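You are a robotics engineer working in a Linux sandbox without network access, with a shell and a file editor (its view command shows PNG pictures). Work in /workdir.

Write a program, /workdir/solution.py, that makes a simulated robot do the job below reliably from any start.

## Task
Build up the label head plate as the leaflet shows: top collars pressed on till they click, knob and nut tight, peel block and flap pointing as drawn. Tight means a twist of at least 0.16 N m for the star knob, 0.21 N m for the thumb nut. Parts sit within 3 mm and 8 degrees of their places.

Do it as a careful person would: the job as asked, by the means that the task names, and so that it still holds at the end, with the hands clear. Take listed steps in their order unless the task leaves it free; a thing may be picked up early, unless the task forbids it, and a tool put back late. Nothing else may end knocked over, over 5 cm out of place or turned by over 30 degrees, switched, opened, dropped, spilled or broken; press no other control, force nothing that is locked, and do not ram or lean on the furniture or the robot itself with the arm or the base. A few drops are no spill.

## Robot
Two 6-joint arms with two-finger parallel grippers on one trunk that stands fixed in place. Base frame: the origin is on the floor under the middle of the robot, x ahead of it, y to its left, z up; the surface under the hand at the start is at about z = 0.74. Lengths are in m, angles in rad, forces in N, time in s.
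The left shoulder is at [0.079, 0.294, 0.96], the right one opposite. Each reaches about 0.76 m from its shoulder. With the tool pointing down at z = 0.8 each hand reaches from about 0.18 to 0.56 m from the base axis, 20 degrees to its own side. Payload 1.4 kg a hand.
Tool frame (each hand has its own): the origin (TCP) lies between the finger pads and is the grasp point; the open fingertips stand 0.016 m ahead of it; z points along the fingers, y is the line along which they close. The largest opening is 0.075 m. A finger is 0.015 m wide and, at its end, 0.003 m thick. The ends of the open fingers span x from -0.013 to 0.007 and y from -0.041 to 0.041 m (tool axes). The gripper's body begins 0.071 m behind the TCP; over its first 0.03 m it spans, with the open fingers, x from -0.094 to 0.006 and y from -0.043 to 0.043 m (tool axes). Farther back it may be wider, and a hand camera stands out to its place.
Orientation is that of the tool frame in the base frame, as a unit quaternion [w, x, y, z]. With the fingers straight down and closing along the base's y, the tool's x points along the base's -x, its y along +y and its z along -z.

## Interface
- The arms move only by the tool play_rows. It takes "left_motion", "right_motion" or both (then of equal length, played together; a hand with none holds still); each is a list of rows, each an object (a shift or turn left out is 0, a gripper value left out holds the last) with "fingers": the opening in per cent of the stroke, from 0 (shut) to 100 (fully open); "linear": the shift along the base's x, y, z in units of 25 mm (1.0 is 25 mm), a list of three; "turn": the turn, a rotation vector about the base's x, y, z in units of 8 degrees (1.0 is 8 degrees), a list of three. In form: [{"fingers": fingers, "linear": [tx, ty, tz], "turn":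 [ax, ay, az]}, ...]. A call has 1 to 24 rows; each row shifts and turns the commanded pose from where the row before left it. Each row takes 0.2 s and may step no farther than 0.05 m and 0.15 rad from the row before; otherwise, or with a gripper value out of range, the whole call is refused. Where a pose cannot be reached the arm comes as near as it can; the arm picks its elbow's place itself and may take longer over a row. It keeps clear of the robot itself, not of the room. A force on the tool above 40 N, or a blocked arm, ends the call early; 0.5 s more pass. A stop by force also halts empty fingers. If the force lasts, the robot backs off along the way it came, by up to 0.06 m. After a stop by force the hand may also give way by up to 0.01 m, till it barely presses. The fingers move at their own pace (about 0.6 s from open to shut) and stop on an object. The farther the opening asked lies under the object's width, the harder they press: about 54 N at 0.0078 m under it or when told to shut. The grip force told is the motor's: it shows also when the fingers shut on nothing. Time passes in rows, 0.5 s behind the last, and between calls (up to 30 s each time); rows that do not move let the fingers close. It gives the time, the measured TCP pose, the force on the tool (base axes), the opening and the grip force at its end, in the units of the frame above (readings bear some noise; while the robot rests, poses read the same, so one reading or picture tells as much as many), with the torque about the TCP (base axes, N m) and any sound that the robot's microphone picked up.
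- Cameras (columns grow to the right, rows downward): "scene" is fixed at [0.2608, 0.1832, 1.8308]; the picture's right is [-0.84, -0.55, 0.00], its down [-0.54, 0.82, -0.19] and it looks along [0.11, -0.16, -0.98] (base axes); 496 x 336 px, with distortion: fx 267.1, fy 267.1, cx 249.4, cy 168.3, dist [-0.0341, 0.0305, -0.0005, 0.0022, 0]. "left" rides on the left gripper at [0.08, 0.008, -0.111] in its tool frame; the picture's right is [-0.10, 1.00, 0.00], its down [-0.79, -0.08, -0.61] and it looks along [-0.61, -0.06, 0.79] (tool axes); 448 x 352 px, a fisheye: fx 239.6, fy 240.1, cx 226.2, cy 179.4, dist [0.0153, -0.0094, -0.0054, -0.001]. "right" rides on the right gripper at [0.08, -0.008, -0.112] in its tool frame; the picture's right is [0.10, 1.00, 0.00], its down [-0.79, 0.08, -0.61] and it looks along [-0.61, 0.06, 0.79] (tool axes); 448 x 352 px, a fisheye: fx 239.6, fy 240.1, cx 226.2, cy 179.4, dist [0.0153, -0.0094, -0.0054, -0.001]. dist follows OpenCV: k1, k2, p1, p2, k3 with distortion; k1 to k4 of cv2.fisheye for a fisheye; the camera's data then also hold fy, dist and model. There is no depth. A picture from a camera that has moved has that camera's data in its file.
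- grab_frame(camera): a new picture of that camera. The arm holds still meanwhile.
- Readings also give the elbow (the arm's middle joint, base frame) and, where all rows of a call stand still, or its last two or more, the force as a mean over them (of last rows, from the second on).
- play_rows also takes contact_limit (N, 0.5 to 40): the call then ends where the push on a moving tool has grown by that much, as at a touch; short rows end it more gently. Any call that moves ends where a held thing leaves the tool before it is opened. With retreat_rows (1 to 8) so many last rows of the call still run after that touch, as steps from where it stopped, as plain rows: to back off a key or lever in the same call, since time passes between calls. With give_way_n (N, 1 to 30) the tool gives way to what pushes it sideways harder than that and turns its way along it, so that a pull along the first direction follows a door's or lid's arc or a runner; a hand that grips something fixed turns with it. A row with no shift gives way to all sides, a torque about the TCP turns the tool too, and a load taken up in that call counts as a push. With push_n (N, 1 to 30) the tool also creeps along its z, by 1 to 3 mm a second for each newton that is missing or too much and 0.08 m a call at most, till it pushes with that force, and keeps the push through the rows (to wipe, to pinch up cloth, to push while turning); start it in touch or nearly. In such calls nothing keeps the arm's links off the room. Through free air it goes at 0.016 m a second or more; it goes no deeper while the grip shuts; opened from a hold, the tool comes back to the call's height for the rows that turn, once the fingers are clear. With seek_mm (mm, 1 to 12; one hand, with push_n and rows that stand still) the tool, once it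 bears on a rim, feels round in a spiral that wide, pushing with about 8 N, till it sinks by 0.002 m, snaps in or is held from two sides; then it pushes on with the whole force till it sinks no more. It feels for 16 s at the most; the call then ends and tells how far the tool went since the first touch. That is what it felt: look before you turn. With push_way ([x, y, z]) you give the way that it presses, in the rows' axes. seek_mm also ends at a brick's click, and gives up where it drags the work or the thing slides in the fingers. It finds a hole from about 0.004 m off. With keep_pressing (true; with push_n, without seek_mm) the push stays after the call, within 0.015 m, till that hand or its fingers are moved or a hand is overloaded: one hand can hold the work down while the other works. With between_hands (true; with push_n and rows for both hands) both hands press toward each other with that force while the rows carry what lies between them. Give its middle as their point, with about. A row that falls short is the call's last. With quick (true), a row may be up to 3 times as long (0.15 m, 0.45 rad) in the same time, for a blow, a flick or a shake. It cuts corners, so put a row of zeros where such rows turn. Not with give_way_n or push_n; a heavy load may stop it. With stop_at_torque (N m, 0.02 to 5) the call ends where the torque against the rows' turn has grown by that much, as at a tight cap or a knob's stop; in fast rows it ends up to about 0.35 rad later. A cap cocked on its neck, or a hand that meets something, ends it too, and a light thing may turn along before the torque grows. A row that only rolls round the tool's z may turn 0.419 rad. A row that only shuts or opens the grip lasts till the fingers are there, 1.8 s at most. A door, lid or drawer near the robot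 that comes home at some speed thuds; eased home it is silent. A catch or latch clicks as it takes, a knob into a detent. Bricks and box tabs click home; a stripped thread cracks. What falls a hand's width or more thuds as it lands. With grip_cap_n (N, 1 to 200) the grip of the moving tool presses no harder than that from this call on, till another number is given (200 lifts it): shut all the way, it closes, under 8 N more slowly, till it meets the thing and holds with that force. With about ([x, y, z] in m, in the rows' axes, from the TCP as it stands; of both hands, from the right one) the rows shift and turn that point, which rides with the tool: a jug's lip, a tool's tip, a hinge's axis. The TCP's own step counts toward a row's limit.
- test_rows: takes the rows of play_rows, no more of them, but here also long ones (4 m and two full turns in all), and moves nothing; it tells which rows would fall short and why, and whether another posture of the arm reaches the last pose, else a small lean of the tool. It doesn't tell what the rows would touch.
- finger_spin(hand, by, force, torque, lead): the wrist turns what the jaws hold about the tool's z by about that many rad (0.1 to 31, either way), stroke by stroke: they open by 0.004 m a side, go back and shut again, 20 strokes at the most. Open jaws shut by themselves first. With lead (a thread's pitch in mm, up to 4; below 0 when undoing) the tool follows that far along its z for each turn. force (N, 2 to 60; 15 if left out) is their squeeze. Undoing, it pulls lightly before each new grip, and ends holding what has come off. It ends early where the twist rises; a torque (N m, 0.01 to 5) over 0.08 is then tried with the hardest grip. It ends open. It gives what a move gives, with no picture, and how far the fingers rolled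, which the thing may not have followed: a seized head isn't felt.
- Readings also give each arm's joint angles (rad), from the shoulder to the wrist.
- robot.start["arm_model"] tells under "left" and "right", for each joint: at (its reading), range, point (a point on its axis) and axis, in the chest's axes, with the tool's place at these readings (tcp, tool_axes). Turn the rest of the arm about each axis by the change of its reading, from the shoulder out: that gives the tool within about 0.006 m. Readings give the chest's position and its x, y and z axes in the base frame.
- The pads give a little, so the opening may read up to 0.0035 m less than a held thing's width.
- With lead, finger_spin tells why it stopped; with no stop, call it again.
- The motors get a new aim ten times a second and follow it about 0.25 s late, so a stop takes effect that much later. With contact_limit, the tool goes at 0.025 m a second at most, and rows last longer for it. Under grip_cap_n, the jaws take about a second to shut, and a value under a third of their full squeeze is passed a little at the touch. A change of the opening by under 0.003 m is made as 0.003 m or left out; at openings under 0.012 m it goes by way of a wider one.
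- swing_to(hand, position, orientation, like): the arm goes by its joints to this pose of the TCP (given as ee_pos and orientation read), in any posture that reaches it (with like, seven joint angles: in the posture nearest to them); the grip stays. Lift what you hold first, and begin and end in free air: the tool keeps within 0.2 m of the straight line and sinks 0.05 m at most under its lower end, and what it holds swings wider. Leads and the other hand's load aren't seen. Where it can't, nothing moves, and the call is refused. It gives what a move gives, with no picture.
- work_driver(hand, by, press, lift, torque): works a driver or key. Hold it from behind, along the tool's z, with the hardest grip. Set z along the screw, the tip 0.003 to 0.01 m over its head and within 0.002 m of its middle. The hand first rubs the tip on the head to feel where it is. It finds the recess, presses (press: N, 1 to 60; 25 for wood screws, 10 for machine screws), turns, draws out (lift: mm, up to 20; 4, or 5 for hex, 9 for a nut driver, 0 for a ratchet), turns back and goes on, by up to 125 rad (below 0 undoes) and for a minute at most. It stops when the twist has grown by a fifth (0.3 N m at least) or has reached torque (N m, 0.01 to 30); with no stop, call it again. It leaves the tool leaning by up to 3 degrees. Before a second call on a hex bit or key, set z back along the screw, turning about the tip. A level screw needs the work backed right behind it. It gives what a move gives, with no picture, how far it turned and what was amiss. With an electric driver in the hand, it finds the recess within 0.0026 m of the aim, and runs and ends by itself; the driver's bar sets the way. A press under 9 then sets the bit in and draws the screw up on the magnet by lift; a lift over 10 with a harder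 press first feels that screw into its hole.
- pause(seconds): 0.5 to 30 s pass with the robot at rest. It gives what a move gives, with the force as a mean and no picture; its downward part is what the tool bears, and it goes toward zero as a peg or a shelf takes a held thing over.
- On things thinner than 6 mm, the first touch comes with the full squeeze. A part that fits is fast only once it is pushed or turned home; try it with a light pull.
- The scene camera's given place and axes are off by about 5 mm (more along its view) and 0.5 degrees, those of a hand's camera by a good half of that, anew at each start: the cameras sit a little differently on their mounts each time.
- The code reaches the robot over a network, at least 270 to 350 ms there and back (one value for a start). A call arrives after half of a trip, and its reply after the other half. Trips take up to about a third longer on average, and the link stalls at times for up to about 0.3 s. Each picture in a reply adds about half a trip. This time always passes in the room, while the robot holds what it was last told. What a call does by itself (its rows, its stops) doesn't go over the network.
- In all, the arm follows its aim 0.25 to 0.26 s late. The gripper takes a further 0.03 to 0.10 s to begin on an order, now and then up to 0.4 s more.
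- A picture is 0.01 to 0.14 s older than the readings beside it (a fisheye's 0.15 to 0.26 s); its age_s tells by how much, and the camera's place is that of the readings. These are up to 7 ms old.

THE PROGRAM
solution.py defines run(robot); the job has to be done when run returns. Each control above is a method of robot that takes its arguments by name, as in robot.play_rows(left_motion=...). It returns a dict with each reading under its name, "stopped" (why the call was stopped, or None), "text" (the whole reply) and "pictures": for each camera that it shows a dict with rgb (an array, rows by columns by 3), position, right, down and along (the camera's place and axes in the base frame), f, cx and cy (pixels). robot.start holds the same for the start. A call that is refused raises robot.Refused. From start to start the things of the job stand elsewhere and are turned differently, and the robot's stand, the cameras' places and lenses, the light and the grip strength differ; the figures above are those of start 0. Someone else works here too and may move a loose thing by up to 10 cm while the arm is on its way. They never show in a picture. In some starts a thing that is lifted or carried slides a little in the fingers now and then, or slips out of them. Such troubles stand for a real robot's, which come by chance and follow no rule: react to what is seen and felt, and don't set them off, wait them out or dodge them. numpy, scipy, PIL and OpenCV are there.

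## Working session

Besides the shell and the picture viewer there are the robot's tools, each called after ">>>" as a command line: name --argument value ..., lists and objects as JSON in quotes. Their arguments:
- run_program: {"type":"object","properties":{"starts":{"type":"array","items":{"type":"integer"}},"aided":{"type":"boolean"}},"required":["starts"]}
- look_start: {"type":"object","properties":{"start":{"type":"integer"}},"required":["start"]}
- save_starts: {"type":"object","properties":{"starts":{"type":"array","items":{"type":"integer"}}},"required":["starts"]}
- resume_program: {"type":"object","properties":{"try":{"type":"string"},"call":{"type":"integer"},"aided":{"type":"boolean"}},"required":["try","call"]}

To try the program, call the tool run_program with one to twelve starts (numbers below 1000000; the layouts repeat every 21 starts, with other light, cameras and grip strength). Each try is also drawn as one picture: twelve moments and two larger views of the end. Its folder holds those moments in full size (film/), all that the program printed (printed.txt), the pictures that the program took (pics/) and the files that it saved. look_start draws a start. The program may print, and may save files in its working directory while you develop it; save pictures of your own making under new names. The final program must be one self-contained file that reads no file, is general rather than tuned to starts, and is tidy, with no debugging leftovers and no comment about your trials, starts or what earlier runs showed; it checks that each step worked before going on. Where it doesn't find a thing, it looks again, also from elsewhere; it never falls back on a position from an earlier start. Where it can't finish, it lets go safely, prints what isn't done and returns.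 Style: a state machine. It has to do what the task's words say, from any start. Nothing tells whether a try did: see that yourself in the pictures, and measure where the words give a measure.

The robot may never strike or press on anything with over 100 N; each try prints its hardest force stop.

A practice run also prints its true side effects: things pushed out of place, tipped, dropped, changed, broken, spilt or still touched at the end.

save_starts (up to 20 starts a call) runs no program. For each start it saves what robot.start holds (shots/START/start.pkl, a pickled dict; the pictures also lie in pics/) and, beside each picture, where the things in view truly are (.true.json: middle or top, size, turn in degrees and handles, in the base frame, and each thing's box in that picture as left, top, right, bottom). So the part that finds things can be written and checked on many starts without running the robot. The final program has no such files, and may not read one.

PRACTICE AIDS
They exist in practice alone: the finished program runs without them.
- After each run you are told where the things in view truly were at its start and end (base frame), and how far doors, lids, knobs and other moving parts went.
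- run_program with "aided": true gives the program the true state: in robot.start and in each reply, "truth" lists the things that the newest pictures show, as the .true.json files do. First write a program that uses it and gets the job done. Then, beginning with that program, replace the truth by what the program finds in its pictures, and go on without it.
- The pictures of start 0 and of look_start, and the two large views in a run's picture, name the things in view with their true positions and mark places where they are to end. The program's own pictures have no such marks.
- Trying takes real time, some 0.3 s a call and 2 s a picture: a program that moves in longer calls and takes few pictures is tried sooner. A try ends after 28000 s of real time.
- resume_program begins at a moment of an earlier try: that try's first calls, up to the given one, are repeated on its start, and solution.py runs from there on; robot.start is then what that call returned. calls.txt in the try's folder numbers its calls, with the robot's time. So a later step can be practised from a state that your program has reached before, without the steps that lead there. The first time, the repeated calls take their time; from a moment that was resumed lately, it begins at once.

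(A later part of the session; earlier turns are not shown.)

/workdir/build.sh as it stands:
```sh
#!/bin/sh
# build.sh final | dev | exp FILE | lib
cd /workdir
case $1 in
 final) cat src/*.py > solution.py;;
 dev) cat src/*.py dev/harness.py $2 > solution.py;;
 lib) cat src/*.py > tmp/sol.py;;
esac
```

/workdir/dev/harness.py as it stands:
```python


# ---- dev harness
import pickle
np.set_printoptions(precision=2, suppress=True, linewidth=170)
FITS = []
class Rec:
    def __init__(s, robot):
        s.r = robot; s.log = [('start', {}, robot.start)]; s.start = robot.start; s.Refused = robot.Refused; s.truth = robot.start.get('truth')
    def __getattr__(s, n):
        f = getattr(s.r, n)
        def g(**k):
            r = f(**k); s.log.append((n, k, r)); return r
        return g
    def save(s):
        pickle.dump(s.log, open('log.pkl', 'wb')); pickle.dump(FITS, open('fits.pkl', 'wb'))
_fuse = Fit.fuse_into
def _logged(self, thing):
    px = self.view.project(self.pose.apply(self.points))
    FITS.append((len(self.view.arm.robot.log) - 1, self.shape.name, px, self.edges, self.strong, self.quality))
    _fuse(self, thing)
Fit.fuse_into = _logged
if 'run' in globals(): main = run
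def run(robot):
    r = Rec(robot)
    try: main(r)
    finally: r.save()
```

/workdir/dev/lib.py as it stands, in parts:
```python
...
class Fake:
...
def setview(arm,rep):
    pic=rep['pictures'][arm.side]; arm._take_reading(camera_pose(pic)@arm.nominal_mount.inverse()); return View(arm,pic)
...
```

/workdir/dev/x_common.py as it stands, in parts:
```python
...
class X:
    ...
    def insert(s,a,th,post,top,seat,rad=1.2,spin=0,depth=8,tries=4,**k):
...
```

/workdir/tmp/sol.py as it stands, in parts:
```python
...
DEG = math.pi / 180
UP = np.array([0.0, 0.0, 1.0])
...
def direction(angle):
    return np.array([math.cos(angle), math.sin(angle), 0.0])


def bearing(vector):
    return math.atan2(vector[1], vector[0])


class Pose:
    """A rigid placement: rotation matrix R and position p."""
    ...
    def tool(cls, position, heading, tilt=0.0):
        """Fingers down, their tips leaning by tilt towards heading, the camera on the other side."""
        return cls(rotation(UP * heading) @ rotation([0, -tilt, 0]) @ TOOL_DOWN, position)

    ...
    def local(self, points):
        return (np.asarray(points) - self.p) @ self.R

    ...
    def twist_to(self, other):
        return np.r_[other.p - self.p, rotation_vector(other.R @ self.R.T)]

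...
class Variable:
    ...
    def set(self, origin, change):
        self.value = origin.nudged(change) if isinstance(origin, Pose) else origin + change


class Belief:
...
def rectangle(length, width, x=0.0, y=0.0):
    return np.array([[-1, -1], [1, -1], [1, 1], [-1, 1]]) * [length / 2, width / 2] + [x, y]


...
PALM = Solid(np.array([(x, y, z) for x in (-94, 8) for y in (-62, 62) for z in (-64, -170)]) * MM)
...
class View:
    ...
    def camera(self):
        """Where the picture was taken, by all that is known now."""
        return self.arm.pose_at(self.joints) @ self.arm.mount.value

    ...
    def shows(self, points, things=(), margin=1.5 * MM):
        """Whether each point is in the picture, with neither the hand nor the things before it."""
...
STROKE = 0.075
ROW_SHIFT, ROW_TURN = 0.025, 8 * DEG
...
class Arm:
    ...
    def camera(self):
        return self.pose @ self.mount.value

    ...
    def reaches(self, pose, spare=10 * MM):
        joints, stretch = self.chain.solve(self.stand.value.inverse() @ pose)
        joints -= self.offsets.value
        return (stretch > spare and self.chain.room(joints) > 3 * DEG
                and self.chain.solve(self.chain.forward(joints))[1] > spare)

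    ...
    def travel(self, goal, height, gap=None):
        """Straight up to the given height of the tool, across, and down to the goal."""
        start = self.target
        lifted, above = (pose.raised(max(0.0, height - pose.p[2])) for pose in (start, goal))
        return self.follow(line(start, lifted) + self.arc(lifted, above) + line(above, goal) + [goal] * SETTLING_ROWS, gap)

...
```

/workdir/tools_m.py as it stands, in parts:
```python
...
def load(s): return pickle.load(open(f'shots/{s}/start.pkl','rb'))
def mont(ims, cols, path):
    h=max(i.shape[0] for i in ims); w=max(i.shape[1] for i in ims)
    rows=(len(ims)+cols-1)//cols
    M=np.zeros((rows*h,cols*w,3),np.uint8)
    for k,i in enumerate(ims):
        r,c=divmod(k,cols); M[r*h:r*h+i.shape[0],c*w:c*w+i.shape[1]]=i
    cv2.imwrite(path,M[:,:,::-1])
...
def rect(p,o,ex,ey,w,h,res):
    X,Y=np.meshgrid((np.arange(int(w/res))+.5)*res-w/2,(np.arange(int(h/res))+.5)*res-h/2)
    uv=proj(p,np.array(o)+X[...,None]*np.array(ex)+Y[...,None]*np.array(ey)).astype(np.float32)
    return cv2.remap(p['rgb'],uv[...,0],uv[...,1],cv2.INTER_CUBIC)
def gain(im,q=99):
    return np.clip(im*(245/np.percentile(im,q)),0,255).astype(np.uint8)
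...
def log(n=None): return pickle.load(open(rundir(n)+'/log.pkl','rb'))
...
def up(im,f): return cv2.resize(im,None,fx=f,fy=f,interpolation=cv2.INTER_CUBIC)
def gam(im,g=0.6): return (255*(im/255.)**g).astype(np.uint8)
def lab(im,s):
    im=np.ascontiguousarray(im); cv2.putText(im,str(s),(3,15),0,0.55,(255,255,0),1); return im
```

View /workdir/tmp/b.png

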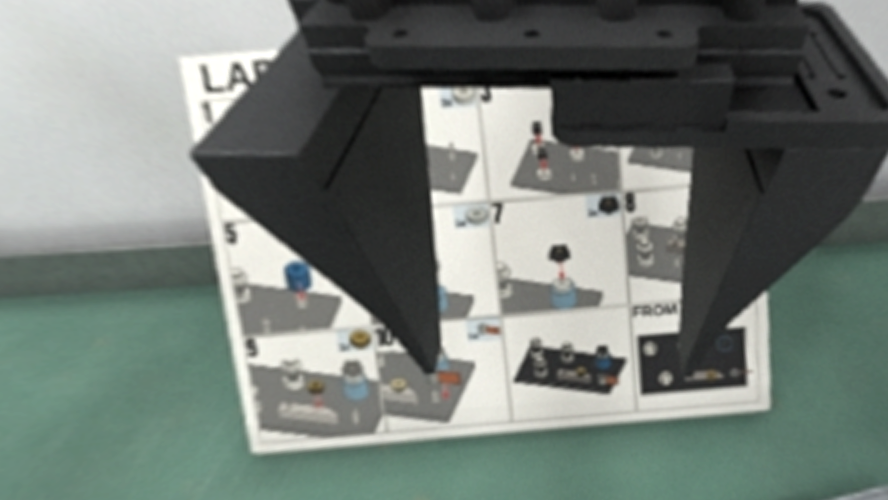

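```bash
cd /workdir; cat > tmp/m.py <<'E'
exec(open('dev/lib.py').read())
def flat(p,side,st):
    o=np.array((0.78,p['position'][1]*.6,0.84)); im=M.rect(p,o,(0,-1,0),(-.6,0,-.8),.8,.45,.0009)
    X,Y=np.meshgrid(np.linspace(-.4,.4,111),np.linspace(-.225,.225,62)); P=o+X[...,None]*np.array([0,-1,0])+Y[...,None]*np.array([-.6,0,-.8])
    a=Arm(Fake(st),side,Belief()); a.gap=.075; v=setview(a,{'pictures':{side:p}})
    m=cv2.resize(v.shows(a.camera.local(P.reshape(-1,3)),margin=.004).reshape(62,111).astype(np.uint8),im.shape[1::-1])
    return M.gain(im),m
sift=cv2.SIFT_create(); g=lambda im:cv2.cvtColor(im,cv2.COLOR_RGB2GRAY)
def views(s):
    L=M.log('23_%d'%s); return [flat(r['pictures'][k['camera']],k['camera'],L[0][2]) for n,k,r in L if n=='grab_frame']
ref,m=views(109)[1]; kr,dr=sift.detectAndCompute(g(ref),m); out=[]
for s in range(105,117):
    W=[]
    for im,m in views(s):
        k,d=sift.detectAndCompute(g(im),m)
        if d is None: continue
        mm=[a for a,b in cv2.BFMatcher().knnMatch(d,dr,2) if a.distance<.75*b.distance]
        if len(mm)<8: continue
        H,inl=cv2.findHomography(np.float32([k[a.queryIdx].pt for a in mm]),np.float32([kr[a.trainIdx].pt for a in mm]),cv2.RANSAC,3)
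        if H is not None and inl.sum()>9:
            w=cv2.warpPerspective(im,H,ref.shape[1::-1])[290:440,370:780]; vis=cv2.warpPerspective(m,H,ref.shape[1::-1])[300:420,380:770].mean()
            W.append((vis**8*cv2.Laplacian(cv2.GaussianBlur(g(w),(0,0),1.5),cv2.CV_32F).std(),w))
    if W: out.append(M.lab(M.up(max(W,key=lambda x:x[0])[1],1.3),s))
M.mont(out,3,'tmp/a.png')
E
python3 tmp/m.py
```

```text
(no output)
```

View /workdir/tmp/a.png

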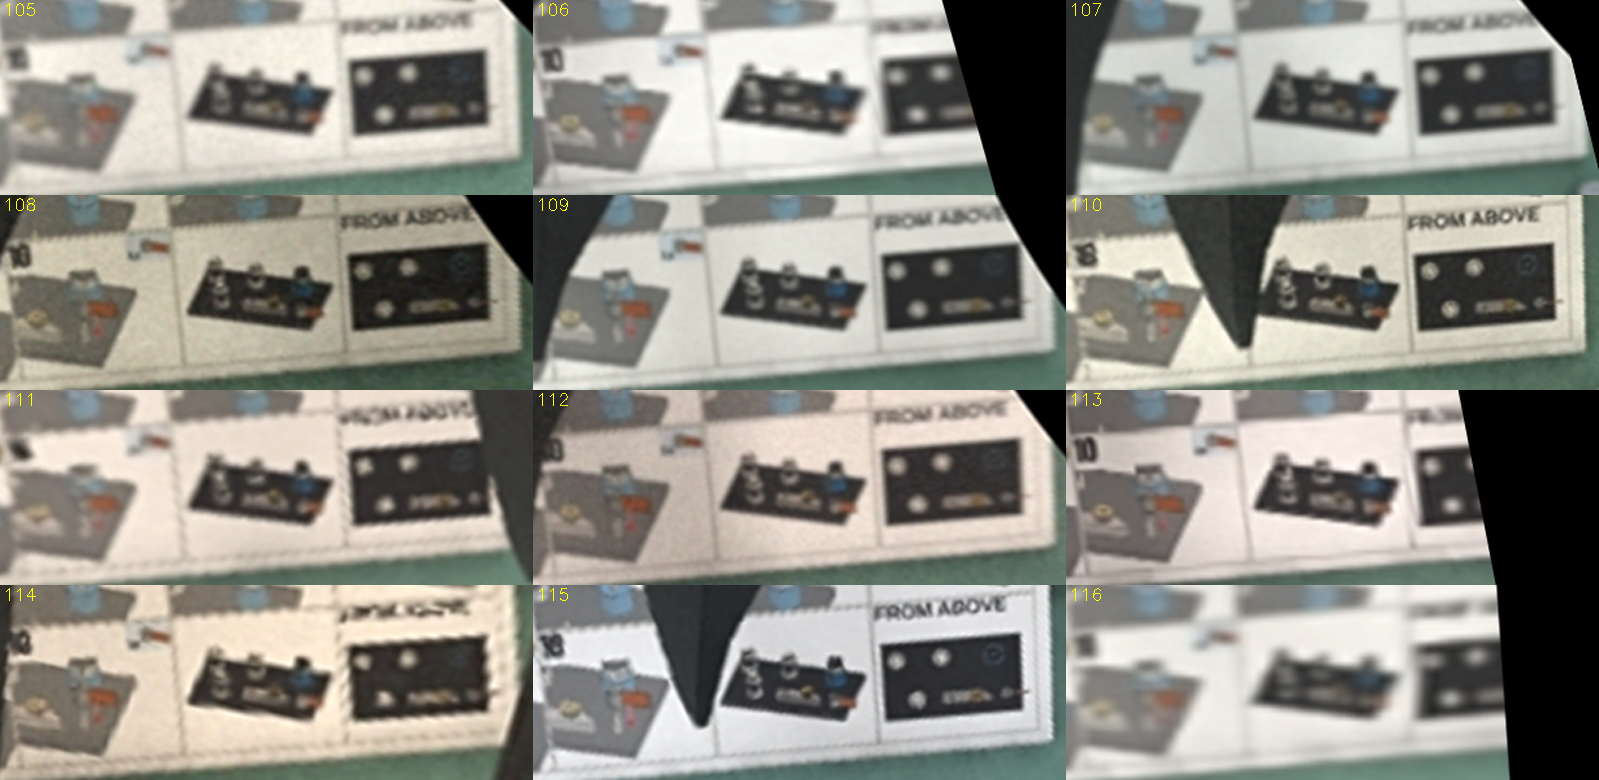

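```bash
cd /workdir
python3 - <<'E'
import tools_m as M
for n in (2233,2254,21,18):
    L=M.log(n); seen=set()
    for c,k,r in L[1:]:
        ex=tuple(sorted(x for x in r if not x.startswith(('left','right','chest')) and x not in('t','text','pictures','stopped','truth')))
        key=(ex,(r.get('stopped') or '')[:30],str(r.get('heard')))
        if key not in seen: seen.add(key); print(n,c,ex,r.get('stopped'),{x:r[x] for x in ex if x!='arm_model'})
print([k for k in L[5][2]])
E
cat > dev/e_t.py <<'E'
def main(r):
    B=Belief(); arms={s:Arm(r,s,B) for s in('left','right')}
    for s,sg in(('left',1),('right',-1)):
        a=arms[s]; a.travel(Pose.tool(a.chain.base*[1,1,0]+direction(sg*65*DEG)*0.28+UP*0.95,sg*65*DEG),0.93,gap=STROKE)
    a=arms['left']; a.travel(Pose.tool([.33,.1,.88],-36*DEG),.9)
    first=True
    for y in(.3,.15,0,-.12):
      for x in(.16,.19,.22,.25):
        o=''
        for z,dh,tilt in((.77,0,0),(.88,0,0),(.77,0,30),(.88,0,30),(.83,90,0),(.83,-90,0),(.88,60,15),(.88,-60,15)):
            p=np.array([x,y,z]); g=Pose.tool(p,bearing(p-a.base)+dh*DEG,tilt*DEG); t=a.aim.twist_to(g)
            rows=[{"linear":(t[:3]/4/ROW_SHIFT).tolist(),"turn":(t[3:]/4/ROW_TURN).tolist()}]*4
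            rep=r.test_rows(left_motion=rows); tx=rep['text']
            if first or 'short' in tx and not globals().get('S'): print(tx[:600]); globals()['S']=not first
            first=False
            o+=' %d%s'%(a.reaches(g),'S' if 'itself' in tx or 'trunk' in tx or 'body' in tx else 'x' if 'short' in tx and 'no row' not in tx.lower() else '.')
        print(x,y,o)
E
./build.sh dev dev/e_t.py
```

```text
2233 play_rows () None {}
2233 grab_frame ('taken',) None {'taken': ''}
2233 play_rows ('heard',) None {'heard': 'snap'}
2254 play_rows () None {}
2254 grab_frame ('taken',) None {'taken': ''}
2254 play_rows ('heard',) None {'heard': 'snap'}
21 play_rows () None {}
21 grab_frame ('taken',) None {'taken': ''}
21 play_rows ('stopped in row 14 (right hand)',) stopped in row 14 (right hand): the torque grew by the amount asked; the commanded pose is now the measured one {'stopped in row 14 (right hand)': 'the torque grew by the amount asked; the commanded pose is now the measured one'}
21 play_rows ('stopped in row 20 (right hand)',) stopped in row 20 (right hand): the torque grew by the amount asked; the commanded pose is now the measured one {'stopped in row 20 (right hand)': 'the torque grew by the amount asked; the commanded pose is now the measured one'}
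21 play_rows ('stopped in row 3 (right hand)',) stopped in row 3 (right hand): the torque grew by the amount asked; the commanded pose is now the measured one {'stopped in row 3 (right hand)': 'the torque grew by the amount asked; the commanded pose is now the measured one'}
18 play_rows () None {}
18 grab_frame ('taken',) None {'taken': ''}
18 finger_spin ('fingers rolled', 'strokes') None {'fingers rolled': 1.798, 'strokes': 5}
['stopped', 'text', 't', 'left_ee_pos', 'left_orientation', 'left_ft_force', 'left_mean force', 'left_moment', 'left_finger_gap', 'left_grasp_force', 'left_joint angles', 'left_elbow', 'right_ee_pos', 'right_orientation', 'right_ft_force', 'right_mean force', 'right_moment', 'right_finger_gap', 'right_grasp_force', 'right_joint angles', 'right_elbow', "right joints allow a turn about the tool's z of", 'chest position', 'chest axes', 'truth', 'pictures']
```

>>> run_program --starts '[3]' --aided true

```text
start 3: the program ran to its end; ended at 54 s after 132 calls; force stops 0; side effects: none; picture: runs/024_start3/film.png
truly, at the start (base frame, m): label head plate middle [0.388, -0.161, 0.774], turned -6.0 degrees; flat collar middle [0.457, 0.153, 0.75], turned -80.0 degrees; guide roller middle [0.524, 0.165, 0.757], turned -80.0 degrees; flat collar middle [0.468, 0.088, 0.75], turned -80.0 degrees; guide roller middle [0.535, 0.1, 0.757], turned -80.0 degrees; flat collar middle [0.479, 0.023, 0.75], turned -80.0 degrees; guide roller middle [0.546, 0.035, 0.757], turned -80.0 degrees; drive roller middle [0.309, -0.345, 0.761], turned -90.0 degrees; clamp disc middle [0.308, -0.411, 0.748], turned -90.0 degrees; peel block middle [0.377, -0.381, 0.753], turned -90.0 degrees; wipe-down flap middle [0.443, -0.373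, 0.757], turned -90.0 degrees; clip-on collar middle [0.591, 0.176, 0.753], turned 10.0 degrees; clip-on collar middle [0.602, 0.111, 0.753], turned 10.0 degrees; clip-on collar middle [0.613, 0.046, 0.753], turned 10.0 degrees; star knob middle [0.308, -0.473, 0.753], turned 0.0 degrees; thumb nut middle [0.44, -0.478, 0.752], turned 0.0 degrees
truly, at the end (base frame, m): label head plate middle [0.388, -0.161, 0.774], turned -6.0 degrees; flat collar middle [0.457, 0.153, 0.75], turned -80.0 degrees; flat collar middle [0.468, 0.088, 0.75], turned -80.0 degrees; guide roller middle [0.535, 0.1, 0.757], turned -80.0 degrees; flat collar middle [0.479, 0.023, 0.75], turned -80.0 degrees; guide roller middle [0.546, 0.035, 0.757], turned -80.0 degrees; drive roller middle [0.309, -0.345, 0.761], turned -90.0 degrees; clamp disc middle [0.308, -0.411, 0.748], turned -90.0 degrees; peel block middle [0.377, -0.381, 0.753], turned -90.0 degrees; wipe-down flap middle [0.443, -0.373, 0.757], turned -90.0 degrees; clip-on collar middle [0.591, 0.176, 0.753], turned 10.0 degrees; clip-on collar middle [0.602, 0.111, 0.753], turned 10.0 degrees; clip-on collar middle [0.613, 0.046, 0.753], turned 10.0 degrees; star knob middle [0.308, -0.473, 0.753], turned 0.0 degrees; thumb nut middle [0.44, -0.478, 0.752], turned 0.0 degrees; roller tray middle [0.535, 0.1, 0.746], turned -80.0 degrees
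left hand would fall short: row 3, 4 (row 3: the arm would meet the robot's body; short by 0.007 m and 0.017 rad; no clear posture reaches the last pose from here; it does with the tool turned by [0.0, 0.524, 0.0] rad about the base axes)
left hand would fall short: row 3, 4 (row 3: the arm would meet the robot's body; short by 0.014 m and 0.035 rad; no clear posture reaches the last pose from here; it does with the tool turned by [0.0, 0.524, 0.0] rad about the base axes)
0.16 0.3  1S 1S 0S 1S 1S 1S 1S 1S
0.19 0.3  1S 1S 0S 1S 1S 1S 1. 1.
0.22 0.3  1. 1S 0S 1S 1. 1. 1. 1.
0.25 0.3  1. 1. 0S 1S 1. 1. 1. 1.
0.16 0.15  1S 1. 0S 1S 1S 1S 1. 1.
0.19 0.15  1S 1. 1S 1S 1S 1S 1. 1.
0.22 0.15  1. 1. 1S 1. 1. 1S 1. 1.
0.25 0.15  1. 1. 1S 1. 1. 1. 1. 1.
0.16 0  1S 1. 1S 1. 1S 1S 1. 1.
0.19 0  1S 1. 1S 1. 1. 1S 1. 1.
0.22 0  1S 1. 1S 1. 1. 1S 1. 1.
0.25 0  1. 1. 1. 1. 1. 1. 1. 1.
0.16 -0.12  1S 1. 1S 1. 1S 1S 1. 1.
0.19 -0.12  1S 1. 1S 1. 1. 1S 1. 1.
0.22 -0.12  1S 1. 1S 1. 1. 1S 1. 1.
0.25 -0.12  1. 0. 1. 1. 1. 1. 1. 1.
```

```bash
cd /workdir
cat > tmp/m.py <<'E'
import sys; sys.path.insert(0,'.')
import tools_m as M, numpy as np, cv2
ims=[]
for s,h in((8,'right'),(6,'right'),(9,'right'),(13,'right'),(0,'left'),(11,'right'),(3,'left'),(12,'left')):
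    st=M.load(s); p=st['pictures']['scene']; c=np.array(st['pictures'][h]['position'])
    im=M.gam(M.rect(p,c+[.05,0,0],(0,-1,0),(-1,0,0),.3,.3,.001),.6); im=np.ascontiguousarray(im)
    cv2.rectangle(im,(130,180),(170,220),(255,0,0),1); ims.append(M.lab(im,s))
M.mont(ims,4,'tmp/a.png')
E
python3 tmp/m.py
```

```text
(no output)
```

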